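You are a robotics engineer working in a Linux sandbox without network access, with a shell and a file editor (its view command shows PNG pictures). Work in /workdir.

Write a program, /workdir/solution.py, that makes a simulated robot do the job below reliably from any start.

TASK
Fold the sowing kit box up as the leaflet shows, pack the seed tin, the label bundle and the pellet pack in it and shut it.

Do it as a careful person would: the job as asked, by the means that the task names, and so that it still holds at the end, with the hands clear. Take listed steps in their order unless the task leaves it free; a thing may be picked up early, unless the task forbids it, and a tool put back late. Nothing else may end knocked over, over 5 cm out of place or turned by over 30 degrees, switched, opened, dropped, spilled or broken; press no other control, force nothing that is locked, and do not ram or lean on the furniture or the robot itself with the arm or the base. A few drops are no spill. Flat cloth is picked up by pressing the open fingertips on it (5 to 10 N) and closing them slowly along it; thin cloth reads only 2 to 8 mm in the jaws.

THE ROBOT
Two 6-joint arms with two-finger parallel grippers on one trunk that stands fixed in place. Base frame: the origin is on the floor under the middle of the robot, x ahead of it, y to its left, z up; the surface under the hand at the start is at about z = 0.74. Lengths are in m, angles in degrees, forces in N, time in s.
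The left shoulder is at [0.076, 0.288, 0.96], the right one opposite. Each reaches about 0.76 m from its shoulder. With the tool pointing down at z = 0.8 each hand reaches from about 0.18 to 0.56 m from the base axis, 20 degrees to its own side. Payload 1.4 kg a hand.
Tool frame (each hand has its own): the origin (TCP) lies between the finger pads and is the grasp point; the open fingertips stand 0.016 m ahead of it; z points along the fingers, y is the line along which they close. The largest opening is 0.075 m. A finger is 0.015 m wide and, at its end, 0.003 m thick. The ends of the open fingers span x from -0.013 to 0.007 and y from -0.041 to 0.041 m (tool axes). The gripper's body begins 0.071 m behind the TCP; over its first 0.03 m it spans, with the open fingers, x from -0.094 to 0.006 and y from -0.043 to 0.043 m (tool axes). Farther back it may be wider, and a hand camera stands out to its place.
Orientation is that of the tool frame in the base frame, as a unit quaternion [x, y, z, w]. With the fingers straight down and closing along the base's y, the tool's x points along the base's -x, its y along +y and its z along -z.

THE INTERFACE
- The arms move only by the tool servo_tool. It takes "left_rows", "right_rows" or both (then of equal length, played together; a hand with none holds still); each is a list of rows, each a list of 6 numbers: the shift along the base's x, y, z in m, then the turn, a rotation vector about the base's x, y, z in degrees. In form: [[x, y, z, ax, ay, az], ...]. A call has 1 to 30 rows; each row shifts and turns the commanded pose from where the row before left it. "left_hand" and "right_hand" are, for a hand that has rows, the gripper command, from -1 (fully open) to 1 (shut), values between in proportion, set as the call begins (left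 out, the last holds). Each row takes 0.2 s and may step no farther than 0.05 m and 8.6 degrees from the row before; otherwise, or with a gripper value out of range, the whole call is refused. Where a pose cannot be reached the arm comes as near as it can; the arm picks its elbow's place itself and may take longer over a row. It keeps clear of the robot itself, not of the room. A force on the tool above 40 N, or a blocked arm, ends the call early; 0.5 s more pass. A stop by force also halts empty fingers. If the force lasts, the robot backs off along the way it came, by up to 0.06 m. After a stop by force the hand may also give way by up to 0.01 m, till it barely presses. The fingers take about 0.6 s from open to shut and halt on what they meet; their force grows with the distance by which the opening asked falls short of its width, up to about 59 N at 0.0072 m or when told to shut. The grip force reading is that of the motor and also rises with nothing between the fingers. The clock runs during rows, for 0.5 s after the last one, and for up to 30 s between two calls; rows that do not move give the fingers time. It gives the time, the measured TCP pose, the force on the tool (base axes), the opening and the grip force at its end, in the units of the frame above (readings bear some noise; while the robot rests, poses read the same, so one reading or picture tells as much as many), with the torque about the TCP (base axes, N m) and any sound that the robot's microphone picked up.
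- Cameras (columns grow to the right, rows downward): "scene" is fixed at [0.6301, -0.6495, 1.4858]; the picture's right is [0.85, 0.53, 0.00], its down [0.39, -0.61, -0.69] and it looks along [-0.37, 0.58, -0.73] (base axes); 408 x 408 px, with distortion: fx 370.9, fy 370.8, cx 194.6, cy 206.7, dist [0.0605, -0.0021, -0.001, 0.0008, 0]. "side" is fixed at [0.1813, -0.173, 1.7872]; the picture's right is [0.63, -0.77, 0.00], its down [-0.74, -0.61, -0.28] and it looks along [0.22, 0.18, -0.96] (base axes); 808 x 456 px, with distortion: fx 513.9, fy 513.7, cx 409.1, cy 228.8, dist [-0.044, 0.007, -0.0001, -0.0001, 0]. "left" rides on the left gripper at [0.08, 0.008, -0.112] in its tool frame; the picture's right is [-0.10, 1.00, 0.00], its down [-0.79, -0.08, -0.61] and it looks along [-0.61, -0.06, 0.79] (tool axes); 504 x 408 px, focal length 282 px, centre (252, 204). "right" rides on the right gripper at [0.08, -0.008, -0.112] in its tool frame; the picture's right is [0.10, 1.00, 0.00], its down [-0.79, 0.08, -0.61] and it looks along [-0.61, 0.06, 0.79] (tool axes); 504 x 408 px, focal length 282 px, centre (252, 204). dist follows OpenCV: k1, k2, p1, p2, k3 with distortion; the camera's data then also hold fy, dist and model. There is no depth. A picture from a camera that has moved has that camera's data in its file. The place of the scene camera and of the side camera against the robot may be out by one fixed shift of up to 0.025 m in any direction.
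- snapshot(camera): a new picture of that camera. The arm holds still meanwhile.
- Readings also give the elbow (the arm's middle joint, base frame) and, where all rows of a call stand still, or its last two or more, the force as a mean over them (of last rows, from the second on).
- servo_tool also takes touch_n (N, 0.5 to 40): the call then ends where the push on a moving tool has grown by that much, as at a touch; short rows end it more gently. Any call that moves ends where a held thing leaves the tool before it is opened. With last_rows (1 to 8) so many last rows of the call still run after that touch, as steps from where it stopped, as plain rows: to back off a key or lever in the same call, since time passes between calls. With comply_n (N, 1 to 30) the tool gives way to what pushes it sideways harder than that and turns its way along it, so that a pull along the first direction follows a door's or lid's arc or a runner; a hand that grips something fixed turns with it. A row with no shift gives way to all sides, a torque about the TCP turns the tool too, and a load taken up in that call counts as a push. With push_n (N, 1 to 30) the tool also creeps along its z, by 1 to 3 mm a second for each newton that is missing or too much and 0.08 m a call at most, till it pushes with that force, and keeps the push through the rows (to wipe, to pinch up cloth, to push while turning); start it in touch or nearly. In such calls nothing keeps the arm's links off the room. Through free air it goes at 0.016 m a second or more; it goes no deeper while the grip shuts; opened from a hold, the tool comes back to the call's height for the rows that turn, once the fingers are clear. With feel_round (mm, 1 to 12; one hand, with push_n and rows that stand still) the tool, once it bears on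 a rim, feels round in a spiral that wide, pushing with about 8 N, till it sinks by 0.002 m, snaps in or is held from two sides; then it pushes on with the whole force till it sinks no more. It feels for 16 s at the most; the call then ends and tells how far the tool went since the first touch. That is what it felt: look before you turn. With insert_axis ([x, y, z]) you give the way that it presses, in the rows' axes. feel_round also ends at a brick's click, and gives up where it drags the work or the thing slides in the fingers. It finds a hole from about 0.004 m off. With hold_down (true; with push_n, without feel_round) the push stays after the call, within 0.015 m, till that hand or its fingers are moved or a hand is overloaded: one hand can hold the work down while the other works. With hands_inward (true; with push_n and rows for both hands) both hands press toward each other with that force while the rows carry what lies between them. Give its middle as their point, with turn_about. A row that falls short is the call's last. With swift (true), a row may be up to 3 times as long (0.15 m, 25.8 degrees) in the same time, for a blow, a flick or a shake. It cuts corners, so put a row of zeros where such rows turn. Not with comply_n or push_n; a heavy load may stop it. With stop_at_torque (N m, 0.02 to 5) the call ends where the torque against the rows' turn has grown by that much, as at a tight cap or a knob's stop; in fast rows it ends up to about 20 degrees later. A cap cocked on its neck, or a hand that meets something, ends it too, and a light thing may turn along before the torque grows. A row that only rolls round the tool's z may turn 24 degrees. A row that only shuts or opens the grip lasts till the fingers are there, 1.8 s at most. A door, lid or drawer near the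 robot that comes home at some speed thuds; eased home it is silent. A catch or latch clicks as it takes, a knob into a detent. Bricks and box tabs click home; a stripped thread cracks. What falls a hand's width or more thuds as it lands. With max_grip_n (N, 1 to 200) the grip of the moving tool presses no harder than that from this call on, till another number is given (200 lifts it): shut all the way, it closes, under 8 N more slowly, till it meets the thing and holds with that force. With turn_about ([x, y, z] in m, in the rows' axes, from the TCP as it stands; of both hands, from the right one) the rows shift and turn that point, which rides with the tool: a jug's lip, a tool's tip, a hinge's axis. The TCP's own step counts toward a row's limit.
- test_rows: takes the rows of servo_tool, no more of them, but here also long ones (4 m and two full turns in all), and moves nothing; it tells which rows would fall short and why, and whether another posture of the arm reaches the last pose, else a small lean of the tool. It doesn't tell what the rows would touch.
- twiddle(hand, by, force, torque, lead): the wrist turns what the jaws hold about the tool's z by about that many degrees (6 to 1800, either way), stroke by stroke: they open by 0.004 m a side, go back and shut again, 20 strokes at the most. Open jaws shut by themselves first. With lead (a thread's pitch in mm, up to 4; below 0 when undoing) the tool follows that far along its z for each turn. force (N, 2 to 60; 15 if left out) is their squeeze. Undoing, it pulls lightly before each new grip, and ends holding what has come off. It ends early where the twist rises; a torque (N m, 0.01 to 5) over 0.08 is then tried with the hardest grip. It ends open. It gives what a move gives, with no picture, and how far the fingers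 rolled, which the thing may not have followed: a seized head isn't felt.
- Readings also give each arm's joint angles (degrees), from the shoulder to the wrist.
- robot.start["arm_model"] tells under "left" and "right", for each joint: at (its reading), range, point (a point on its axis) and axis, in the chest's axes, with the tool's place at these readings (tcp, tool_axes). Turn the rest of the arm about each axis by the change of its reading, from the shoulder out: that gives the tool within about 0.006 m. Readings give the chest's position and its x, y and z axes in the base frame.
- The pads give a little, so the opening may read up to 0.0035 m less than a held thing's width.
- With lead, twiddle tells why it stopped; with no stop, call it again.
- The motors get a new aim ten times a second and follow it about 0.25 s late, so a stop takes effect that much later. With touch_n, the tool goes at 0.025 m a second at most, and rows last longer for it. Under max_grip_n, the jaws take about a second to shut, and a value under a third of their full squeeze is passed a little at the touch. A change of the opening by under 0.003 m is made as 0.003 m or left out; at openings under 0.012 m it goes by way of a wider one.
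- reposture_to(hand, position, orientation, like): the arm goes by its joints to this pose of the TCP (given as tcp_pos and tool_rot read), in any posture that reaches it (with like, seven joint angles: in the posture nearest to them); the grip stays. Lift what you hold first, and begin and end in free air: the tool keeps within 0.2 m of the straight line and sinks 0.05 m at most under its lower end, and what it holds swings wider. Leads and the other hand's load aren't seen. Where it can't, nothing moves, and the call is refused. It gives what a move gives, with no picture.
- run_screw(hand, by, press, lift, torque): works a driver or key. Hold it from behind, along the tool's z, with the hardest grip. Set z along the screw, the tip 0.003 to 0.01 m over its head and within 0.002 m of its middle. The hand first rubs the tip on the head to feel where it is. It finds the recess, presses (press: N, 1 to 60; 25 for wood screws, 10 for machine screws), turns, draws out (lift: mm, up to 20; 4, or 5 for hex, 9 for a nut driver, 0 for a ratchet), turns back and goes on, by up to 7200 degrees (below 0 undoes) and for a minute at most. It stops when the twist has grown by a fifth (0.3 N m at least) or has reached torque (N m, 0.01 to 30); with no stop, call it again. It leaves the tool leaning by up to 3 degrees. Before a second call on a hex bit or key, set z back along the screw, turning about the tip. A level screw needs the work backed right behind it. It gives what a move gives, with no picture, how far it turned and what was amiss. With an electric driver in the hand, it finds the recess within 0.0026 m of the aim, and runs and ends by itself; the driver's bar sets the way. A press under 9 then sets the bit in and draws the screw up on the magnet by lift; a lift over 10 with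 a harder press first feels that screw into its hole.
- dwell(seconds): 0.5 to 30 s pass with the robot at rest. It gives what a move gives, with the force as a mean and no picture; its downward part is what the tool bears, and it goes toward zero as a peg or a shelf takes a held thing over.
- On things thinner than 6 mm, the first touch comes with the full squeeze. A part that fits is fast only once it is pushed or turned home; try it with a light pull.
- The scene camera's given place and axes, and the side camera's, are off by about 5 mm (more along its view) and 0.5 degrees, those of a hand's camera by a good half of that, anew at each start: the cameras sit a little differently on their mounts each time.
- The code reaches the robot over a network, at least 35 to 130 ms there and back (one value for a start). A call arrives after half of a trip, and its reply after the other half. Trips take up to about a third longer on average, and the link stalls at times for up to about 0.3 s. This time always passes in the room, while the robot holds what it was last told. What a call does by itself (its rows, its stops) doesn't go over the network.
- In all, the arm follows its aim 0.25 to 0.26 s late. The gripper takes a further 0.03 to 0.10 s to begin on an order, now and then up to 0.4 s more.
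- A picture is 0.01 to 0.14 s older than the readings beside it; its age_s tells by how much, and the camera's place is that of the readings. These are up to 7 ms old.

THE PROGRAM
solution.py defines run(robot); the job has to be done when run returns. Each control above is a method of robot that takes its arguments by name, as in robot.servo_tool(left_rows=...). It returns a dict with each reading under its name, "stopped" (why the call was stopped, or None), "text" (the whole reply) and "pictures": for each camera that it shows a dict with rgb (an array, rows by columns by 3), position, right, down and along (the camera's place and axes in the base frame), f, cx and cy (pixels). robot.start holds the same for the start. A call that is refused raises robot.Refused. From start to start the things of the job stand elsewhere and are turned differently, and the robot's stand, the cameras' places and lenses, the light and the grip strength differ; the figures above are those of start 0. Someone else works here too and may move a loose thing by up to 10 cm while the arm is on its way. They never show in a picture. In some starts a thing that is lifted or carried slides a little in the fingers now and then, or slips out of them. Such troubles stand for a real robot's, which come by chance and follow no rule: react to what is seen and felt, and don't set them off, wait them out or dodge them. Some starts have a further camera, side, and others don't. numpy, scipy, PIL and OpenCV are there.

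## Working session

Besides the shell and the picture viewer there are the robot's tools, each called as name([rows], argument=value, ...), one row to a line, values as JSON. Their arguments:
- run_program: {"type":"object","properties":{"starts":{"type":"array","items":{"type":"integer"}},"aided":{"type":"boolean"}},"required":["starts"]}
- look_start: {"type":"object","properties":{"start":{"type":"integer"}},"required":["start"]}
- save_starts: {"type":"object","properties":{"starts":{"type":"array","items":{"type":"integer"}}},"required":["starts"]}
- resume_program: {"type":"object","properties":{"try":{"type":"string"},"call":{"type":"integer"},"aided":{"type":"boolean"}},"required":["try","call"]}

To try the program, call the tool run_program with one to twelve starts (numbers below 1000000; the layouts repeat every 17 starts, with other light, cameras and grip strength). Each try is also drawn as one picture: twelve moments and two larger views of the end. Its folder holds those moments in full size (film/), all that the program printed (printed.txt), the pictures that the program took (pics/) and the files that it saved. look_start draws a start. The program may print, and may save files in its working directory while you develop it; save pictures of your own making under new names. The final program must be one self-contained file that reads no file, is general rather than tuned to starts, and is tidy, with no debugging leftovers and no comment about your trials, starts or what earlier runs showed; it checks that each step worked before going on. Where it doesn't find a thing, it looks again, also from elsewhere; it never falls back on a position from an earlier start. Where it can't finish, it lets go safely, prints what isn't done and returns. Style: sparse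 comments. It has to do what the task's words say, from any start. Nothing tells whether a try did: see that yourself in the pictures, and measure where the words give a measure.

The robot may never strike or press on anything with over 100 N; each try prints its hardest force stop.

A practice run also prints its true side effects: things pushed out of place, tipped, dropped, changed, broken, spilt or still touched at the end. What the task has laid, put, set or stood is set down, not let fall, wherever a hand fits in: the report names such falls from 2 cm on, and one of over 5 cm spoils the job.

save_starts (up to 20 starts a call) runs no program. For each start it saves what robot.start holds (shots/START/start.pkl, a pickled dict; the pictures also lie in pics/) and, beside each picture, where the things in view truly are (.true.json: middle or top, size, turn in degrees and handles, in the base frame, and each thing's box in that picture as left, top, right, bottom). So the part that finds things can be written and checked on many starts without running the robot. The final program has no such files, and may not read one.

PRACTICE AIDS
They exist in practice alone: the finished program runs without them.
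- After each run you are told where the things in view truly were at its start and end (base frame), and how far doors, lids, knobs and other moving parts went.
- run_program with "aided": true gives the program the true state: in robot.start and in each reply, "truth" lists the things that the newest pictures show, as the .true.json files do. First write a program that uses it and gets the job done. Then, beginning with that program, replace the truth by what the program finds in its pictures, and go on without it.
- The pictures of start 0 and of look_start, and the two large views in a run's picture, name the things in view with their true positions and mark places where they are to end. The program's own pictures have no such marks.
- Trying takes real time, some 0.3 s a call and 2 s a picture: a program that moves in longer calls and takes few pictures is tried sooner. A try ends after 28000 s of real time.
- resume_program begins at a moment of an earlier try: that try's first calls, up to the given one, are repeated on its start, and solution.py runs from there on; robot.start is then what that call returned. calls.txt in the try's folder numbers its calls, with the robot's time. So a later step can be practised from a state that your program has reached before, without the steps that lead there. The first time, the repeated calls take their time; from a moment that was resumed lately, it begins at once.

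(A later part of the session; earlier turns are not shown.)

```bash
cd /workdir; W=200 ./ss 096; ./oe 096_start130 | grep -A48 -m1 "STEP roll" | cut -c1-190
```

```text
=== 096_start130
TRUE ('box 411 -44 -2.8', {'B': 0, 'FW': 52, 'WT': 39, 'IW': 66, 'BW': 0, 'L': 0, 'LF': 0, 'LS': 92, 'LFE': 88, 'LBE': 97, 'LLW': 0, 'RS': 0, 'RFE': 88, 'RBE': 93, 'RLW': 0})
LOOK #573 t1010 cpu5.4 box 411 -71 -2.5 err -0.3 -26.6 0.4 FW=52(+38) WT=39(+41) IW=66(+34) LS=92(-4) LFE=88 LBE=97 RS=92(+3) RFE=88 RBE=93
STEP slide the box within reach 1
tow right [11 31 2] [-0.00 -0.00 1.00]
TROUBLE the front wall is not in the jaws
LOOK #590 t1041 cpu1.2 box 413 -8 -4.5 err -1.3 3.4 -0.4 FW=44(-2) WT=38(+42) IW=66(+34) LS=92(-4) LFE=88(+2) LBE=97 RS=92(+3) RFE=88(+2) RBE=93
STEP push the left side upright 1
left side right 0.0 0.0 150.0 0.0 hold left [0.0 150.0 3.0] [0.18 0.18 0.97]
LOOK #613 t1083 cpu1.2 box 413 -8 -4.3 err -1.3 2.9 -0.2 FW=44(-2) WT=38(+42) IW=66(+34) LS=92 LFE=88(+18) LBE=97(-4) RS=92(+3) RFE=88(+2) RBE=93
STEP push the right side upright 1
right side right 225.0 15.0 0.0 0.0 hold left [-0.0 100.0 3.0] [0.00 0.26 0.97]
LOOK #638 t1121 cpu1.1 box 406 -7 -7.6 err 1.0 3.3 0.4 FW=44(-2) WT=38(+42) IW=66(+34) LS=92 LFE=88(+18) LBE=97(-4) RS=92(+3) RFE=88(-10) RBE=93(-4)
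STEP roll the front wall over the ears 1
roll right -1 0 hold left [0.0 55.0 3.0] [-0.53 0.41 0.74]
#657 L[5 57 10] w0 f[0 -0 -1] R[-1 -64 8] w30 f[0 -0 0] FW=87 WT=48 IW=105 LBE=99 box 406 -9 -8.0 stopped in row 1 (right hand): the held thing left the tool; the commanded pose is now the measured on
  squeezed 8.4
LOOK #678 t1182 cpu3.2 box 405 -33 -7.2 err -1.2 -25.2 -0.2 FW=52(+38) WT=38(+42) IW=71(+29) LS=92(-5) LFE=89 LBE=98(-5) RS=91(+3) RFE=88(+2) RBE=93(-4)
STEP slide the box within reach 2
tow right [17 -7 7] [-0.00 -0.00 1.00]
TROUBLE the front wall is not in the jaws
LOOK #695 t1211 cpu1.1 box 406 -5 -7.6 err 0.5 2.7 -0.4 FW=48(-2) WT=38(+42) IW=71(+29) LS=92(-5) LFE=88 LBE=97(-4) RS=92(+2) RFE=88(+2) RBE=93(-4)
STEP push the left side upright 2
left side right 90.0 0.0 150.0 0.0 hold left [-0.0 150.0 3.0] [0.00 0.26 0.97]
LOOK #721 t1256 cpu1.2 box 405 -5 -7.6 err -1.2 2.5 -0.4 FW=48(-2) WT=38(+42) IW=71(+29) LS=92 LFE=88(+2) LBE=97(-4) RS=92(+2) RFE=88(+2) RBE=93(-4)
STEP push the right side upright 2
right side right 270.0 30.0 0.0 0.0 hold left [0.0 100.0 3.0] [-0.00 -0.00 1.00]
LOOK #745 t1291 cpu1.2 box 403 -6 -8.6 err 0.3 2.3 0.2 FW=48(-2) WT=38(+42) IW=71(+29) LS=92 LFE=88(+2) LBE=97(-4) RS=92(+3) RFE=88(+8) RBE=93(-2)
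STEP roll the front wall over the ears 2
roll right -1 10 hold left [0.0 55.0 3.0] [-0.10 0.66 0.74]
#765 L[1 53 9] w0 f[-1 1 -0] R[-5 -64 8] w29 f[-0 1 -1] FW=88 WT=44 IW=109 LFE=90 RFE=90 stopped in row 1 (right hand): the held thing left the tool; the commanded pose is now the measured one
  squeezed 8.4
LOOK #786 t1352 cpu2.9 box 428 -18 2.5 err 3.1 -25.5 0.5 FW=52(+38) WT=35(+45) IW=72(+28) LS=92(-5) LFE=89 LBE=97(-4) RS=92(-10) RFE=88 RBE=93
STEP click the tabs home 1
LOOK #820 t1406 cpu7.9 box 414 20 -7.7 err -3.1 -37.1 0.2 FW=16(+74) WT=35(+45) IW=72(+28) LS=91(-4) LFE=84(+6) LBE=97(-4) RS=89 RFE=80(+10) RBE=93(-91)
STEP slide the box within reach 3
tow right [8 -60 8] [-0.00 -0.00 1.00]
TROUBLE the front wall is not in the jaws
LOOK #839 t1444 cpu1.2 box 420 71 -7.7 err 1.4 -2.8 0.1 FW=15(-7) WT=26(+54) IW=62(-49) LS=91(-4) LFE=84(-118) LBE=97(-4) RS=89 RFE=79(+11) RBE=93(-91)
STEP slide the box within reach 4
shift 70.8 [2 -111 8] left [2 265 3] [-0.00 -0.00 1.00] right [-43 -5 3] [-0.18 -0.18 0.97]
LOOK #860 t1480 cpu0.9 box 413 -34 -0.8 err 0.4 -1.7 0.1 FW=18(-11) WT=26(+54) IW=62(-49) LS=90(-4) LFE=84(-53) LBE=97(-4) RS=89(+2) RFE=79(+11) RBE=93(-91)
STEP turn the left front ear in 1
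REACH no way to reach the left front ear with both hands
shift 71.1 [9 -6 1] left [-1 251 3] [-0.00 -0.00 1.00] right [-41 -19 3] [-0.00 -0.00 1.00]
LOOK #881 t1513 cpu0.8 box 418 -36 -0.2 err 0.7 -2.0 -0.2 FW=18(-11) WT=26(+54) IW=62(-49) LS=90(-4) LFE=84(-53) LBE=97(-4) RS=89(+2) RFE=79(+11) RBE=93(-91)
STEP turn the left front ear in 2
REACH no way to reach the left front ear with both hands
shift 71.1 [-8 -24 0] left [1 253 3] [-0.00 -0.00 1.00] right [-39 -17 3] [-0.00 -0.00 1.00]
LOOK #901 t1545 cpu0.8 box 411 -58 0.1 err 1.3 -1.5 -0.2 FW=19(-11) WT=26(+54) IW=62(-49) LS=90(-4) LFE=84(-53) LBE=97(-4) RS=89(+2) RFE=79(+11) RBE=93(-91)
STEP turn the left front ear in 3
REACH no way to reach the left front ear with both hands
shift 71.1 [11 18 10] left [4 248 3] [-0.00 -0.00 1.00] right [-42 -21 3] [-0.00 -0.00 1.00]
LOOK #922 t1578 cpu0.8 box 422 -39 9.0 err 1.4 -2.3 0.0 FW=19(-11) WT=26(+54) IW=62(-49) LS=90(-4) LFE=84(-53) LBE=96(-4) RS=89(+2) RFE=79(+11) RBE=93(-91)
STEP turn the left front ear in 4
REACH no way to reach the left front ear with both hands
shift 71.1 [-0 -1 -19] left [-11 251 3] [-0.00 -0.00 1.00] right [-39 -22 3] [-0.00 -0.00 1.00]
LOOK #943 t1612 cpu0.7 box 428 -36 -4.6 err -0.1 -2.0 0.3 FW=19(-11) WT=26(+54) IW=62(-49) LS=90(-4) LFE=84(-53) LBE=96(-4) RS=89(+2) RFE=79(+11) RBE=93(-91)
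STOPPED
STEP roll the front wall over the ears 1
roll right -1 0 hold left [0.0 55.0 3.0] [-0.53 0.41 0.74]
#639 R[10 -372 240] w0 f[-1 0 -1]
#640 L[5 58 74] w0 f[-1 0 0]  box 405 -10 -8.0
#641 L[6 58 16] w0 f[0 0 -1]
#642 L[1 61 6] w0 f[4 -1 -6] LBE=101 box 406 -10 -8.0
#643 L[-2 61 4] w0 f[-1 1 -11]
#644 R[0 -95 98] w75 f[0 -1 0]
#645 R[0 -93 39] w75 f[-1 0 0]
#646 L[-2 61 3] w0 f[1 0 -12] R[0 -69 35] w75 f[-1 1 0] FW=48 | err 0 0 [-1 2 -1] ff [0 0.5 0.0] felt [-0.1 1.1 -1.0]
#647 L[-3 60 4] w0 f[1 0 -11] R[1 -53 42] w75 f[3 1 -1] FW=68 LFE=89 LBE=100 RFE=89 | err 9 32 [-2 -7 -2] slid [-1 -1 0] ff [0 2.3 0.0] felt [0 1.8 -0.3]
#648 L[-2 58 4] w0 f[1 1 -11] R[1 -46 41] w57 f[-1 4 0] FW=90 LFE=90 RFE=90 | err 34 32 [-1 -6 -3] slid [0 -2 0] ff [0 4.7 -0.5] felt [-0.2 3.2 -0.9]
#649 L[-2 58 5] w0 f[0 -2 -11] R[1 -46 41] w57 f[-2 2 0] | err 34 32 [-1 -6 -2] slid [0 -3 0] ff [0 4.7 -0.5] felt [-0.3 2.4 -0.8]
#650 L[-2 58 4] w0 f[2 -1 -12] R[1 -49 40] w57 f[2 3 0] FW=86 | err 34 33 [-1 -3 -1] slid [0 -2 0] ff [0 4.7 -0.5] felt [-0.4 2.1 -0.7]
#651 L[-2 59 4] w0 f[1 0 -12] R[1 -51 39] w53 f[0 2 -1] | err 35 34 [-1 -2 -2] slid [0 -2 0] ff [0 4.6 -0.5] felt [-0.5 2 -1.2]
#652 L[-2 59 4] w0 f[0 -1 -12] R[1 -55 37] w48 f[-1 2 -2] FW=82 WT=39 IW=74 LFE=89 RFE=89 | err 36 36 [-1 1 -1] slid [0 -2 0] ff [0 4.5 -0.6] felt [-0.6 2.6 -1.9]
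#653 L[-2 58 4] w0 f[1 -2 -11] R[1 -60 34] w44 f[0 2 -2] FW=79 WT=20 IW=102 | err 38 38 [-1 2 -2] slid [0 -2 0] ff [0 4.2 -0.8] felt [-0.8 2.9 -2.9]
#654 L[-2 58 4] w0 f[0 -1 -11] R[1 -60 30] w41 f[-2 1 -4] WT=19 IW=109 | err 40 39 [-1 -2 -2] slid [0 -2 0] ff [0 4 -1.0] felt [-0.6 2.6 -3.6]
#655 L[-2 58 4] w0 f[0 -1 -10] R[1 -60 28] w40 f[-1 -1 -4] FW=81 WT=13 IW=115 | err 46 40 [-1 -2 -4] slid [0 -2 0] ff [0 3.4 -1.4] felt [-0.4 1.8 -5.4]
#656 L[-2 59 4] w0 f[1 -1 -11] R[1 -60 24] w38 f[0 2 -4] FW=84 WT=14 IW=119 LFE=90 RFE=90 | err 53 48 [-1 -2 -3] slid [0 -2 0] ff [0 3 -1.8] felt [-0.4 0.9 -6.3]
#657 L[5 57 10] w0 f[0 0 -1] R[-1 -64 8] w30 f[0 0 0] FW=87 WT=48 IW=105 LBE=99 box 406 -9 -8.0 stopped in row 1 (right hand): the held thing left the tool; the commanded pose is now the mea
#658 L[-2 58 4] w0 f[0 1 -11] R[-1 -64 7] w30 f[0 0 0] WT=49 IW=104 LBE=101 box 405 -9 -7.9 | err 60 60 [1 0 12] slid [-1 -2 0] ff [0 2.5 -2.2] felt [-0.4 -0.4 -1.3]
#659 L[-3 58 3] w0 f[0 0 -14] R[-1 -74 6] w8 f[1 -1 0] FW=90 WT=60 IW=120 box 406 -9 -7.9
#660 R[-1 -74 7] w8 f[0 -2 0]
#661 R[-1 -74 7] w8 f[0 -2 -1]
  squeezed 8.4
#662 R[-1 -74 7] w8 f[1 1 0]
#663 R[-1 -74 7] w8 f[0 -1 1]
#664 L[-3 58 3] w0 f[0 0 -14] R[-2 -73 7] w9 f[1 3 -3] IW=119 BW=1 box 406 -9 -7.9 tilt1
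#665 L[-2 59 3] w0 f[2 -1 -16] R[-2 -72 12] w10 f[1 6 -7] WT=61 BW=3 LBE=102 box 406 -9 -7.3 tilt3
#666 L[-2 59 4] w0 f[0 -1 -14] R[-2 -73 14] w12 f[0 6 -9] FW=91 WT=62 IW=118 BW=4 LBE=103 box 406 -9 -7.1 tilt4
#667 L[-2 59 4] w0 f[2 -1 -16] R[-3 -74 17] w14 f[0 5 -10] BW=5 LBE=104 box 407 -9 -7.2 tilt5
#668 L[-2 58 4] w0 f[0 -1 -13] R[-3 -76 17] w17 f[-1 5 -12]  box 407 -8 -7.1 tilt5
#669 L[-2 59 4] w0 f[2 -1 -15] R[-3 -76 22] w18 f[2 7 -13] BW=7 LBE=105 box 407 -8 -7.1 tilt7
#670 R[-4 -76 25] w18 f[-5 0 -8]
#671 R[-2 -81 11] w25 f[0 1 -5] FW=90 WT=61 BW=0 LBE=101 box 406 -8 -7.1
#672 R[-3 -84 18] w60 f[0 0 -3] FW=88 WT=57 IW=105 RS=91
#673 R[-4 -82 79] w60 f[-2 -2 1] FW=52 WT=38 IW=71 LFE=89 RFE=88
#674 L[-8 62 69] w0 f[1 -1 0] LBE=98
#675 L[-86 117 232] w0 f[0 0 0]
#677 R[-51 -129 237] w0 f[0 0 0]
LOOK #678 t1182 cpu3.2 box 405 -33 -7.2 err -1.2 -25.2 -0.2 FW=52(+38) WT=38(+42) IW=71(+29) LS=92(-5) LFE=89 LBE=98(-5) RS=91(+3) RFE=88(+2) RBE=93(-4)
STEP slide the box within reach 2
tow right [17 -7 7] [-0.00 -0.00 1.00]
#679 L[-95 383 234] w0 f[1 0 0]
#680 R[-1 -100 93] w40 f[1 1 -1]
#681 R[0 -98 48] w40 f[0 1 -7] FW=50 WT=43 IW=80 LFE=88 LBE=97
#682 R[0 -98 48] w40 f[0 3 -10]
#683 R[0 -98 47] w40 f[1 3 -16]
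```

```bash
cd /workdir && cp /tmp/clean_b_094.py solution.py && cmp solution.py runs/094_start130/solution.py && echo same && wc solution.py && diff -r src /tmp/src_094 && echo src-same; cat src/f_two.py
```

```text
same
  2229  16324 127739 solution.py
src-same

    def stances(self, hand, spots, states, press):
        """Ways to press on the card with shut fingers, the best first: quality, joints, footing, place, axes and corner."""
        places = self.box.world(vec(*[(*spot, CARD)[:3] for spot in spots]))
        q, margin = ik(hand, places[:, None] - apply(UPRIGHT, LOWEST), UPRIGHT)
        spot, i = np.nonzero((margin > 7) & (self.on_table(places) > 0.015)[:, None])
        q = q[spot, i]
        room = np.minimum(np.minimum(margin[spot, i] - 4, 20), self.rooms(hand, q, 0, raised(states)))
        quality = room - 0.3 * spot - 8 * (1 + UPRIGHT[i, 2, 2]) - np.maximum(press - most_press(hand, q, LOWEST[i]), 0)
        best = np.argsort(np.where(room > 3, -quality, np.inf))[:min((room > 3).sum(), 300)]
        return quality[best], q[best], vec(*[footing(s[:2]) for s in spots])[spot[best]], places[spot[best]], UPRIGHT[i[best]], LOWEST[i[best]]

    def pair(self, works, spots, states, press, push, what):
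        """The best way for one hand to work while the other holds against its push.
        Works are (room, cost, hand, joints, aimed joints, width, result)."""
        best, result, holds = -np.inf, None, {}
        works = [(room, cost + self.whim(), *rest) for room, cost, *rest in works]
        for room, cost, hand, q, aims, width, value in sorted(works, key=lambda w: w[1] - worth(w[0]))[:120]:
            other = OTHER[hand]
            if worth(room) - cost <= best:
                break
            if other not in holds:
                quality, joints, levers, *stance = self.stances(other, spots, states, press)
                aimed = pressing(other, *stance, press, -0.65 * push * (1, 1, 0))
                holds[other] = np.minimum(quality, joint_room(aimed) + 4), arm_spheres(other, joints, 0), arm_spheres(other, aimed, 0), levers, stance
            quality, spheres, aimed, levers, (places, R, corners) = holds[other]
            middle = fk(hand, q)[0].mean(0)
            twist = np.abs(np.cross(middle - places, push)[:, 2]) * 0.085 / levers
            crossed = np.maximum(SIDE[hand] * (places[:, 1] - middle[1]) + 0.04, 0)
            merit = 0.4 * quality - 240 * np.maximum(twist - 0.25, 0) ** 2 - 100 * crossed - 8 - cost
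            k = np.flatnonzero(worth(room) + merit > best)
            if len(k):
                way = np.vstack([q, *[moved(hand, q[n], 0.06 * EZ) for n in (0, len(q) // 2)]])
                gap = np.minimum(sphere_gap(arm_spheres(hand, way, width), spheres[k]).min(0) - 0.012,
                                 sphere_gap(arm_spheres(hand, aims, width), aimed[k]).min(0) + 0.002)
                total = worth(np.minimum(500 * gap, room)) + merit[k]
                if total.max() > best:
                    best, i = total.max(), k[np.argmax(total)]
                    result = value, (other, places[i], R[i], corners[i], press)
        if result is None:
            raise OutOfReach(f'no way to reach {what} with both hands')
        return result

    def hold(self, hand, place, R, point, press):
        arms = self.arms
        self.travel(hand, solve(hand, place + 0.07 * EZ, R, point), 0)
        lead = arms.settle(hand, place + 0.008 * EZ, R, point, 0.003)
        arms.move(hand, solve(hand, place + lead, R, point, -3 * EZ), step=0.004)
        place = np.r_[arms.point(hand, point)[:2], place[2]]
        arms.move(hand, pressing(hand, place, R, point, press), step=0.012)
        self.holder = hand, place, R, point, press
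        self.held_at = arms.point(hand, point)

    def let_go(self):
        if not self.holder:
            return
        hand, place, R, point, _ = self.holder
        self.holder = None
        place = np.r_[self.arms.point(hand, point)[:2], place[2]]
        self.arms.move(hand, [solve(hand, place + h * EZ, R, point) for h in (0, 0.02, 0.07)], step=0.02)

    def slid(self):
        hand, _, _, point, _ = self.holder
        return (self.arms.point(hand, point) - self.held_at) * (1, 1, 0)

    def bear(self, hand, path, push, width=None, share=0.65, **options):
        """Moves the working hand while the holding one takes up its push."""
        other, place, R, corner, press = self.holder
        paths = {hand: path, other: [pressing(other, place, R, corner, press, -share * push * (1, 1, 0))]}
        self.arms.run(paths, None if width is None else {hand: width}, **{'step': 0.012, **options})

    def follow(self, hand, places, R, point, forces, widths=None, limit=14, stride=0.008, free=None, **options):
        """Leads a point of the tool along places on the box, a stride ahead of where it has got to.
        Along the free directions it keeps up the force and lets the card decide the place."""
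        arms = self.arms
        way = np.r_[0, np.cumsum(np.linalg.norm(np.diff(places, axis=0), axis=1))]
        lead, felt, goal, stuck, off = np.zeros(6), forces[0], 0, 0, np.zeros(3)
        friction, limit = arms.force(hand, point[0]), max(limit, min(5 + 2.5 * self.attempt, 15))
        for _ in range(int(2 * way[-1] / stride) + 6):
            aim = solve(hand, places[goal] + off + self.slid(), R[goal], point[goal], forces[goal]) + lead
            self.bear(hand, [aim], felt, None if widths is None else widths[goal], **options)
            here, felt = arms.point(hand, point[goal]) - self.slid(), arms.force(hand, point[goal])
            at = np.argmin(np.linalg.norm(places - here, axis=1))
            say('      err', goal, at, fmt((places[goal] - here) @ self.box.axes * 1e3, 0), 'slid', fmt(self.slid() @ self.box.axes * 1e3, 0), 'ff', fmt(forces[goal] @ self.box.axes), 'felt', fmt(felt @ self.box.axes))
            stuck += min(np.linalg.norm(felt), np.linalg.norm(felt - friction)) > limit or -felt[2] > most_press(hand, arms.joints(hand), point[goal]) - 1
            if way[at] > way[-1] - 0.0015 or stuck > 1:
                break
            if not stuck:
                if free is not None:
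                    off = free[at] * np.clip(free[at] @ (here - places[at]), -0.008, 0.008)
                lead += 0.75 * (solve(hand, places[goal] + off + self.slid(), R[goal], point[goal]) - arms.joints(hand))
                goal = min(np.searchsorted(way, way[at] + stride), len(way) - 1)
        return at

    def touching(self, box, name, spot, R, shape):
        """Where the tool must be to touch the outer face of a panel with its nose over a spot; and the point that touches."""
        outline, (axes, t) = PANELS[name][3], box.frames()[name]
        local = axes.T @ R
        p = np.r_[spot, 0] - local @ shape[0]
        points = p[:, None] + shape @ np.swapaxes(local, 1, 2)
        over = ((points[..., :2] > outline.min(0) - 0.007) & (points[..., :2] < outline.max(0) + 0.007)).all(-1)
        depth = np.where(over, points[..., 2], -1)
        p[:, 2] -= depth.max(1)
        weight = np.exp((depth - depth.max(1, keepdims=True)) / 0.0005)
        return p @ axes.T + t, (weight @ shape) / weight.sum(1, keepdims=True)

    def pushing(self, box, creases, place):
        """The force at a place that holds these creases as the box has them."""
        levers = [np.cross(axis, place - point) for point, axis in map(box.hinge, creases)]
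        moments = [self.box.spring(n, box.angles[n]) for n in creases]
        return np.linalg.lstsq(np.r_[levers, 0.006 * np.eye(3)], np.r_[moments, 0, 0, 0], rcond=None)[0]

    def take_hold(self, stance):
        self.park(OTHER[stance[0]])
        self.hold(*stance)

    def push(self, name, states, spot, spots, press=20, limit=14, tilts=(0, 15, 30, 42), seconds=0):
        """Pushes a panel through these states with shut fingers."""
        box, arms = self.box, self.arms
        angles = vec(*[s.angles[name] for s in states])
        way = box.hinge(name)[1][2]
        turns = (0, 0.45, 0.8) if abs(way) > 0.5 else (0,)
        azimuth, tilt, spin, turn = grid(range(0, 360, 45), tilts, range(0, 360, 30), turns)
        shape, works = finger_points(0), []
        for hand in HANDS:
            keep = np.arange(len(spin))
            score = np.full(len(spin), 20.0)
            cost = 0.08 * tilt + 8 * vec(*[self.tries[name, hand, s] for s in spin])
            joints = np.zeros((len(spin), 6, 6))
            for k, n in enumerate(np.linspace(0, len(states) - 1, 6).round().astype(int)):
                R = leaning(azimuth[keep], tilt[keep], spin[keep] + way * turn[keep] * angles[n])
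                p, point = self.touching(states[n], name, spot, R, shape)
                joints[keep, k], margin = ik(hand, p, R)
                ok = margin > 4
                keep, margin, point = keep[ok], margin[ok], point[ok]
                room = self.rooms(hand, joints[keep, k], 0, states[n].slabs([name]), tip=-1)
                score[keep] = np.minimum(score[keep], np.minimum(margin, room))
                stand_off = apply(R[ok], point - NOSE) @ states[n].frames()[name][0][:, 2]
                cost[keep] += (140 if k < 4 else 50) * np.maximum(stand_off - 0.008, 0)
                keep = keep[score[keep] > 2]
            works += [(score[i], cost[i], hand, joints[i], joints[i], 0, (hand, i)) for i in keep]
        middle = states[len(states) // 2]
        place = middle.frames()[name][0] @ np.r_[spot, 0] + middle.frames()[name][1]
        (hand, i), stance = self.pair(works, spots, states[::len(states) // 4], press, self.pushing(middle, [name], place), 'the ' + name)
        say(name, hand, azimuth[i], tilt[i], spin[i], turn[i], 'hold', stance[0], fmt(box.local(stance[1]) * 1e3), fmt(-stance[2][:, 2], 2))
        R = leaning(azimuth[i], tilt[i], spin[i] + way * turn[i] * angles)
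        p, point = map(np.concatenate, zip(*[self.touching(s, name, spot, r[None], shape) for s, r in zip(states, R)]))
        places = p + apply(R, point)
        say('   contact', fmt(np.linalg.norm(point - NOSE, axis=1)[::6] * 1e3, 0), fmt([1e3 * (r @ (c - NOSE)) @ s.frames()[name][0][:, 2] for r, c, s in zip(R, point, states)][::6], 0))
        forces = [0.8 * self.pushing(s, [name], c) for s, c in zip(states, places)]
        self.take_hold(stance)
        start = places[0] - 0.016 * states[0].frames()[name][0][:, 2]
        self.travel(hand, solve(hand, start + 0.05 * EZ, R[0], point[0]), 0)
        arms.move(hand, solve(hand, start, R[0], point[0]), step=0.015)
        at = self.follow(hand, places, R, point, forces, limit=limit)
        self.tries[name, hand, spin[i]] += int(angles[at] < 60)
        if seconds:
            arms.call('dwell', seconds=seconds)
        back = np.flatnonzero(angles > rest_after(angles[-1]) - 35)[::-4]
        path = [solve(hand, places[k], R[k], point[k]) for k in back]
        last = back[-1]
        away = places[last] - 0.008 * states[last].frames()[name][0][:, 2]
        arms.move(hand, path + [solve(hand, away + h * EZ, R[last], point[last]) for h in (0, 0.05)], step=0.02)

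    def fold_ear(self, name, bend, spots, seconds=0):
        box = self.box
        side, crease, out, _ = PANELS[name]
        spot = vec(np.sign(crease[0]) * 0.099, crease[1] + 0.044 * out[1])
        states = [box.bent({name: a, side: np.interp(a, (0, 40, 150), (box.angles[side], min(box.angles[side], 81), min(box.angles[side], 81) - 4))}) for a in np.linspace(box.angles[name], bend, 49)]
        self.push(name, states, spot, spots, seconds=seconds)
        self.box = box.bent({name: rest_after(bend)})

    def right_side(self, name, spots):
        """Pushes a side in till its ears stand on the base."""
        box = self.box
        states = [box.bent({name: a}) for a in np.linspace(min(box.angles[name], 85), 107, 13)]
        self.push(name, states, vec(np.sign(PANELS[name][1][0]) * 0.118, 0), spots, 14, 8, (0, 15, 30))
        self.righted.add(name)
        self.box = box.bent({name: 90})

    def astride_works(self, out, states, places, rolls, points, widths, forces, skip, cost=0.0):
        """The ways to lead a finger along places with the jaws across a crease."""
        works = []
        for hand, flip, lean in itertools.product(HANDS, (1, -1), range(-40, 41, 10)):
            R, point = self.astride_tool(out, rolls, points, flip, lean)
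            q, margin = ik(hand, places - apply(R, point), R)
            if margin.min() > 3:
                aims = solve(hand, places, R, point, forces)
                room = min(self.rooms(hand, a, w, s.slabs(skip)) for a, w, s in zip(q, widths, states))
                room = min(room, margin.min(), joint_room(aims).min() + 4, 500 * trunk_gap(arm_spheres(hand, aims, WIDE)).min() + 4, 20)
                works.append((room, 0.15 * abs(lean) + cost, hand, q, aims, np.mean(widths), (hand, flip, lean)))
        return works

    def astride_tool(self, out, rolls, points, flip, lean):
        corner = low_corner(self.box.axes @ astride(out, 0, lean, flip))
        return self.box.axes @ astride(out, rolls, lean, flip), points * (1, flip, 1) + corner * EX

    def edge_path(self, name, states, spot, rolls, widths, bites):
        """How the outer finger carries a flap by its edge through these states, its tip so far below that edge."""
        out, frames = PANELS[name][2], [s.frames()[name] for s in states]
        edge = edge_of(name) + spot * np.cross(out, EZ)
        edges, radial = vec(*[t + R @ edge for R, t in frames]), vec(*[R @ out for R, _ in frames])
        slope = wrap(np.degrees(np.arctan2(radial[:, 2], radial @ self.box.axes @ out)) - 90) + 90
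        floor = TABLE + np.where(self.on_table(edges) < -0.01, -0.007, 0.004)
        bites = np.minimum(bites, np.where(slope < 90, (edges[:, 2] - floor) / cosd(rolls), 1))
        down = np.where((slope > 90 + rolls)[:, None], radial, rot(self.box.hinge(name)[1], rolls) @ EZ)
        return edges - bites[:, None] * down, np.c_[0 * widths, widths / 2, 0 * widths + TIP], edges, radial

    def wall_path(self, name, angles, spot, last_roll):
        states = [self.box.bent({name: a}) for a in angles]
        rolls, widths = np.interp(angles, (3, 17, 50, 130), (-16, -10, -10, last_roll)), np.interp(angles, (3, 17, 45, 90), (0.06, 0.05, 0.05, 0.02))
        places, points, edges, radial = self.edge_path(name, states, spot, rolls, widths, np.interp(angles, (80, 130), (0.015, 0.008)))
        forces = vec(*[0.8 * self.pushing(s, [name], p) for s, p in zip(states, edges)])
        return (states, places, rolls, points, widths, forces - np.interp(angles, (20, 55), (5, 0))[:, None] * radial), radial

    def fold_over(self, name, bend, spots, holds, seconds=0):
        """Bends a flap whose edge is off the table right over, so that it springs back to upright."""
        arms, out = self.arms, PANELS[name][2]
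        works = []
        for spot, last_roll in itertools.product(spots, (-25, -10, 10)):
            path, _ = self.wall_path(name, np.linspace(self.box.angles[name], bend, 7), spot, last_roll)
            found = self.astride_works(out, *path, self.box.flat() + [name], 0.05 * abs(last_roll + 10) + 40 * abs(spot - spots[0]))
            works += [(*w[:6], (*w[6], spot, last_roll)) for w in found]
        (hand, flip, lean, spot, last_roll), stance = self.pair(works, holds, path[0], 20, path[5][1], 'the ' + name)
        say(name, hand, flip, lean, spot, last_roll, 'hold', stance[0], fmt(self.box.local(stance[1]) * 1e3), fmt(-stance[2][:, 2] @ self.box.axes, 2))
        self.take_hold(stance)
        angles = np.linspace(self.box.angles[name], bend, 61)
        (_, places, rolls, points, widths, forces), radial = self.wall_path(name, angles, spot, last_roll)
        R, point = self.astride_tool(out, rolls, points, flip, lean)
        self.come_to(hand, places[0] + 0.01 * self.box.axes @ out, R[0], point[0], widths[0])
        at = self.follow(hand, places, R, point, forces, widths, limit=27, free=radial * np.interp(angles, (35, 60), (1, 0))[:, None])
        if seconds:
            arms.call('dwell', seconds=seconds)
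        back = np.flatnonzero((angles > min(rest_after(angles[at]) - 15, angles[at] - 8)) & (angles <= angles[at]))[::-4]
        self.leave(hand, places[back], R[back], point[back], 0.04)
        self.box = self.box.bent({name: max(rest_after(angles[at]), self.box.angles[name])})

    def come_to(self, hand, place, R, point, width):
        self.travel(hand, solve(hand, place + self.slid() + 0.06 * EZ, R, point), width)
        self.arms.settle(hand, place + self.slid(), R, point, 0.003)

    def leave(self, hand, places, R, point, width=None):
        path = [solve(hand, p + self.slid(), r, c) for p, r, c in zip(places, R, point)]
        self.bear(hand, path + [solve(hand, places[-1] + self.slid() + 0.055 * EZ, R[-1], point[-1])], np.zeros(3), width, step=0.02)

    def front(self, wall, over):
        top = np.interp(over, (0, 55, 120, 180), (0, 10, 68, 85))
        return self.box.but(front_wall=wall, wall_top=top, inner_wall=over - top)

    def raise_front(self, holds):
        angles = self.box.angles
        first, begun = angles['front wall'], angles['wall top'] + angles['inner wall']
        wall = np.linspace(first, 92, 61)
        states = [self.front(a, np.interp(a, (first, first + 12, 92), (begun, max(begun, 42), max(begun, 58)))) for a in wall]
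        rolls, widths = 0 * wall - 25, 0 * wall + 0.04
        places, points, edges, _ = self.edge_path('inner wall', states, 0, rolls, widths, np.interp(wall, (40, 70), (0.026, 0.018)))
        forces = vec(*[0.8 * self.pushing(s, FRONT, p) for s, p in zip(states, edges)])
        path = [a[::10] for a in (states, places, rolls, points, widths, forces)]
        (hand, flip, lean), stance = self.pair(self.astride_works(-EY, *path, FRONT), holds, path[0], 14, forces[30], 'the front wall')
        say('front', hand, flip, lean, 'hold', stance[0], fmt(self.box.local(stance[1]) * 1e3), fmt(-stance[2][:, 2] @ self.box.axes, 2))
        self.take_hold(stance)
        R, point = self.astride_tool(-EY, rolls, points, flip, lean)
        self.come_to(hand, places[0] - 0.012 * self.box.axes[:, 1], R[0], point[0], 0.04)
        at = self.follow(hand, places, R, point, forces, widths, limit=9, stride=0.012)
        back = np.arange(at, min(at - 1, 14), -4)
        self.leave(hand, places[back], R[back], point[back])
        self.box, self.righted = self.front(rest_after(wall[at]), 25), set()

    def roll_path(self):
        """The inner fingertip bears on the inner wall while the outer finger comes to back the front wall.
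        A wall that is curled already is first pushed upright by the outer finger."""
        angles, axes = self.box.angles, self.box.axes
        first, begun = angles['front wall'], angles['wall top'] + angles['inner wall']
        curled = begun > 75
        bent = min(begun, 125) if curled else max(begun + 22, 50)
        over = np.r_[np.interp(range(30), (18, 29), (min(begun, bent), bent)), np.linspace(bent, 150, 32)[1:]]
        wall = np.interp(over, (55, 85, 125, 145), (91, 85, 85, 89))
        wall[:30] = np.linspace(first, wall[29], 30)
        rolls = np.interp(over, (100, 150), (-25, 0))
        states = [self.front(a, b) for a, b in zip(wall, over)]
        places = self.on_panel(states, 'inner wall', np.interp(over, (50, 150), (-0.15, -0.17)))
        jaws = axes @ astride(-EY, rolls, 0, 1)
        outside = np.stack([self.on_panel(states, 'front wall', 0 * wall + y) for y in np.linspace(-0.08, -0.1255, 24)], 1)
        spans = (outside - places[:, None]) @ jaws
        widths = np.where(spans[..., 2] < 0.003, spans[..., 1], 0).max(1)
        inward = np.interp(range(61), (0, 22, 31, 45, 60), (0.5, 5 if curled else 1.8, 5, 3.5, 2.5))
        press = np.interp(over - over[0], (0, 25, 50), (0, 4, 7.5)) * np.interp(over, (90, 150), (1, 0.55))
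        forces = np.c_[0 * over, inward, -press] @ axes.T
        if curled:
            tips = self.on_panel(states, 'front wall', 0 * wall - 0.115)
            share = np.interp(range(61), (29, 40), (1, 0))
            places += share[:, None] * (tips - WIDE * jaws[..., 1] - places)
            widths += share * (WIDE - widths)
        else:
            widths = np.maximum(widths, np.interp(over, (90, 135), (0.056, 0.03), right=0))
        points = np.c_[0 * widths, -widths / 2 - np.interp(over, (60, 120), (0.003, 0)), 0 * widths + TIP]
        return (states, places, rolls, points, widths, forces), over

    def roll_front(self, holds):
        """Rolls the wall over the ears, squeezes it shut and rocks it, lightly held, till its tabs drop into their slots."""
        arms, box = self.arms, self.box
        whole, over = self.roll_path()
        _, places, rolls, points, widths, forces = whole
        rocked = self.front(90, 180), box.world(vec(0, -0.078, 0.022)), 20, TIP * EZ, 0.02, -6 * EZ
        path = [np.array([*a[::10], last]) for a, last in zip(whole, rocked)]
        works = [(w[0], 4 * w[1], *w[2:]) for w in self.astride_works(-EY, *path, FRONT + ['left front ear', 'right front ear', 'base'])]
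        (hand, flip, lean), stance = self.pair(works, holds, path[0], 14, path[5][3], 'the front wall')
        say('roll', hand, flip, lean, 'hold', stance[0], fmt(self.box.local(stance[1]) * 1e3), fmt(-stance[2][:, 2] @ self.box.axes, 2))
        self.take_hold(stance)
        self.righted = set()
        R, point = self.astride_tool(-EY, rolls, points, flip, lean)
        self.come_to(hand, places[0] - 0.027 * box.axes[:, 1] + 0.004 * EZ, R[0], point[0], widths[0])
        at = self.follow(hand, places, R, point, forces, widths, limit=18, max_grip_n=22)
        if over[at] < 108:
            back = np.arange(at, -1, -5)
            self.leave(hand, places[back], R[back], point[back], WIDE)
            return
        place = box.world(vec(0, -0.0732, np.clip(arms.point(hand, NOSE)[2] - TABLE, 0.017, 0.022))) + self.slid()
        self.bear(hand, [solve(hand, place, R[-1], NOSE, -2 * EZ)] * 5, np.zeros(3), 0, max_grip_n=50)
        squeezed = arms.jaws(hand, 0, 50)
        say('  squeezed', round(squeezed * 1e3, 1))
        if 0.004 < squeezed < 0.025:
            self.rock(hand)
        place, axes = arms.point(hand, NOSE), arms.pose(hand)[1]
        arms.move(hand, [solve(hand, place, axes, NOSE)] * 3, 0.06, max_grip_n=200)
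        arms.move(hand, solve(hand, place + 0.07 * EZ, rot(box.hinge('front wall')[1], -10) @ R[-1], NOSE), step=0.015)
        self.box = box.bent(ROLLED)

    def rock(self, hand):
        """Leans the jaws inward with the rolled wall in them, which draws its inner half down."""
        arms, axis, pivot = self.arms, self.box.hinge('front wall')[1], NOSE - 0.017 * EZ
        place, R = arms.point(hand, pivot), arms.pose(hand)[1]
        arms.jaws(hand, 0, 32)
        for roll in (5, 10, 15, 20, 24, 28):
            self.bear(hand, [solve(hand, place, rot(axis, roll) @ R, pivot, -min(roll / 1.5, 8) * EZ)] * 2, np.zeros(3))
            if arms.clicks > 1:
                break
        arms.move(hand, solve(hand, place, rot(axis, roll) @ R, pivot, -2 * EZ))
        arms.move(hand, arms.aimed(hand), arms.width(hand) + 0.005, max_grip_n=200)

    def seat_front(self):
        """Presses on top of the rolled wall, so that its tabs click home."""
        if self.attempt > 1:
            self.roll_front(INSIDE)
        for x in (0, -0.045, 0.045):
            if self.arms.clicks < 2:
                self.let_go()
                self.press_wall(self.box.world(vec(x, -0.072, 0.052)))

    def press_wall(self, place):
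        box, options = self.box, []
        for hand, azimuth, tilt, spin in itertools.product(HANDS, range(0, 360, 45), (0, 10, 20), (90, 270)):
            R = box.axes @ leaning(azimuth, tilt, spin)
            q, margin = ik(hand, place - R @ NOSE, R)
            keywords = dict(width=0, other=arm_spheres(OTHER[hand], PARK[OTHER[hand]], WIDE))
            options.append((0.3 * tilt + max(25 - most_press(hand, q, NOSE), 0), hand, q[None], margin, keywords, (hand, R)))
        hand, R = self.choose(options, 'the top of the front wall')
        self.take_hold((hand, place, R, NOSE, 6))
        for press in (12, 19, 26):
            self.arms.move(hand, pressing(hand, self.holder[1], R, NOSE, press), step=0.012)

    def overhang(self, name):
        return -self.on_table(self.box.world(edge_of(name)))

    def lift_edge(self, name, spots):
        """One fingertip pins the card at a crease while the other catches the flap's edge and rolls it up."""
        arms, box = self.arms, self.box
        _, crease, out, _ = PANELS[name]
        reach, outward = reach_of(name), box.axes @ out
        width, span = reach + 0.015, reach * cosd(box.angles[name]) - 0.005
        parked = {h: arm_spheres(OTHER[h], PARK[OTHER[h]], WIDE) for h in HANDS}
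        if -0.02 < self.overhang(name) < 0.005:
            raise OutOfReach(f'the {name} ends at the edge of the table')

        def pad(R, flip, opening, share=1.0):
            return vec(low_corner(R), -flip * (opening / 2 + 0.001) * (2 * share - 1), TIP)

        options = []
        for hand, flip, lean, spot, top in itertools.product(HANDS, (1, -1), range(-28, 29, 7), spots, (55, 48, 42)):
            place = box.world(crease + spot * np.cross(out, EZ) - 0.003 * out + CARD / 2 * EZ)
            R = box.axes @ astride(out, np.linspace(-3, top, 4), lean, flip)
            point = pad(R[0], flip, width)
            q, margin = ik(hand, place - R @ point, R)
            if margin.min() > 2 and self.on_table(place) > 0.016:
                aims = pressing(hand, place, R, point, 20)
                margin = min(margin.min(), joint_room(aims).min() + 3, 500 * trunk_gap(arm_spheres(hand, aims, WIDE)).min())
                weak = max(19 - most_press(hand, q[0], point), 0)
                cost = lean ** 2 / 40 + 30 * abs(spot - spots[0]) + 1.5 * weak + (55 - top) ** 2 / 30 + 4 * self.tries[name, hand, flip]
                keywords = dict(width=width, slabs=box.slabs(box.flat() + [name]), other=parked[hand])
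                options.append((cost, hand, q, margin + 7 * (margin > 3), keywords, (hand, flip, lean, top, place)))
        hand, flip, lean, top, place = self.choose(options, 'the ' + name)
        say('lift', name, hand, flip, lean, top, fmt(box.local(place) * 1e3))
        way, axis, level = (name, hand, flip), box.hinge(name)[1], box.axes @ astride(out, -2.8, lean, flip)
        trim, grip, inset = LIFTS[self.tries[way] % len(LIFTS)]
        R, target = rot(axis, trim) @ level, place - inset * outward
        self.tries[way] += 1

        def at(place, roll, opening, press, share=1.0):
            axes, point = rot(axis, roll) @ R, pad(R, flip, opening, share)
            return pressing(hand, place + axes @ (point - pad(R, flip, opening)), axes, point, press)

        def anchor():
            return arms.point(hand, pad(R, flip, arms.width(hand)))

        self.park(OTHER[hand])
        self.travel(hand, at(target + 0.06 * EZ, 0, width, 0), width)
        # The fingertips creep toward the robot as they come to bear, and the inner one must stay short of the crease.
        aim = target + 0.004 * min(outward[0], 0) * outward
        for left in (2, 1, 0):
            lead = arms.settle(hand, aim + 0.008 * EZ, R, pad(R, flip, width))
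            arms.move(hand, at(aim + lead, 0, width, 2), step=0.004)
            place = np.r_[anchor()[:2], place[2]]
            arms.move(hand, at(place, 0, width, 19, 0.7), step=0.012)
            past = (anchor() - target) @ outward
            say('  past', round(past * 1e3, 1))
            if -0.004 < past < 0.003 or not left:
                break
            aim = aim - past * outward
            arms.move(hand, [at(place + h * EZ, 0, width, 0) for h in (0, 0.02)], step=0.012)
        for _ in range(2):
            askew = rotvec(arms.pose(hand)[1] @ level.T) @ axis - 0.4 - trim
            say('  askew', round(askew, 1))
            if abs(askew) > 1.2:
                R = rot(axis, -np.clip(askew, -2.5, 2.5)) @ R
                arms.move(hand, at(place, 0, width, 19, 0.7), step=0.012)
        place = np.r_[anchor()[:2], place[2]] + 0.004 * outward
        arms.move(hand, [at(place, 0, span, 19, 0.7)] * 3, span, step=0.003, max_grip_n=26)
        say('  closed', round(arms.width(hand) * 1e3, 1), round(arms.reading[hand + '_grip_force']), 'asked', round(span * 1e3, 1))
        arms.move(hand, [at(anchor(), 0, span, 19, 0.85)] * 3, 0, max_grip_n=grip)
        held = arms.width(hand)
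        say('  shut', round(held * 1e3, 1), round(arms.reading[hand + '_grip_force']), 'askew', round(rotvec(arms.pose(hand)[1] @ level.T) @ axis, 1))
        place, roll = anchor(), (top + 3) * (held > span - 0.005)
        arms.move(hand, [at(place, a, held, 19) for a in np.linspace(0, roll, 14)[1:]])
        say('  rolled', round(arms.width(hand) * 1e3, 1), round(arms.reading[hand + '_grip_force']))
        arms.move(hand, at(anchor(), roll, held, 5), min(arms.width(hand) + 0.004, WIDE), step=0.012, max_grip_n=200)
        arms.move(hand, [at(anchor(), roll, width, 3)] * 2, width)
        place = anchor() - 0.004 * outward
        arms.move(hand, [at(place + h * EZ, roll * share, width, 0) for h, share in ((0.006, 1), (0.012, 0.6), (0.03, 0.2), (0.07, 0))])
        self.box = box.bent({name: 17})
```

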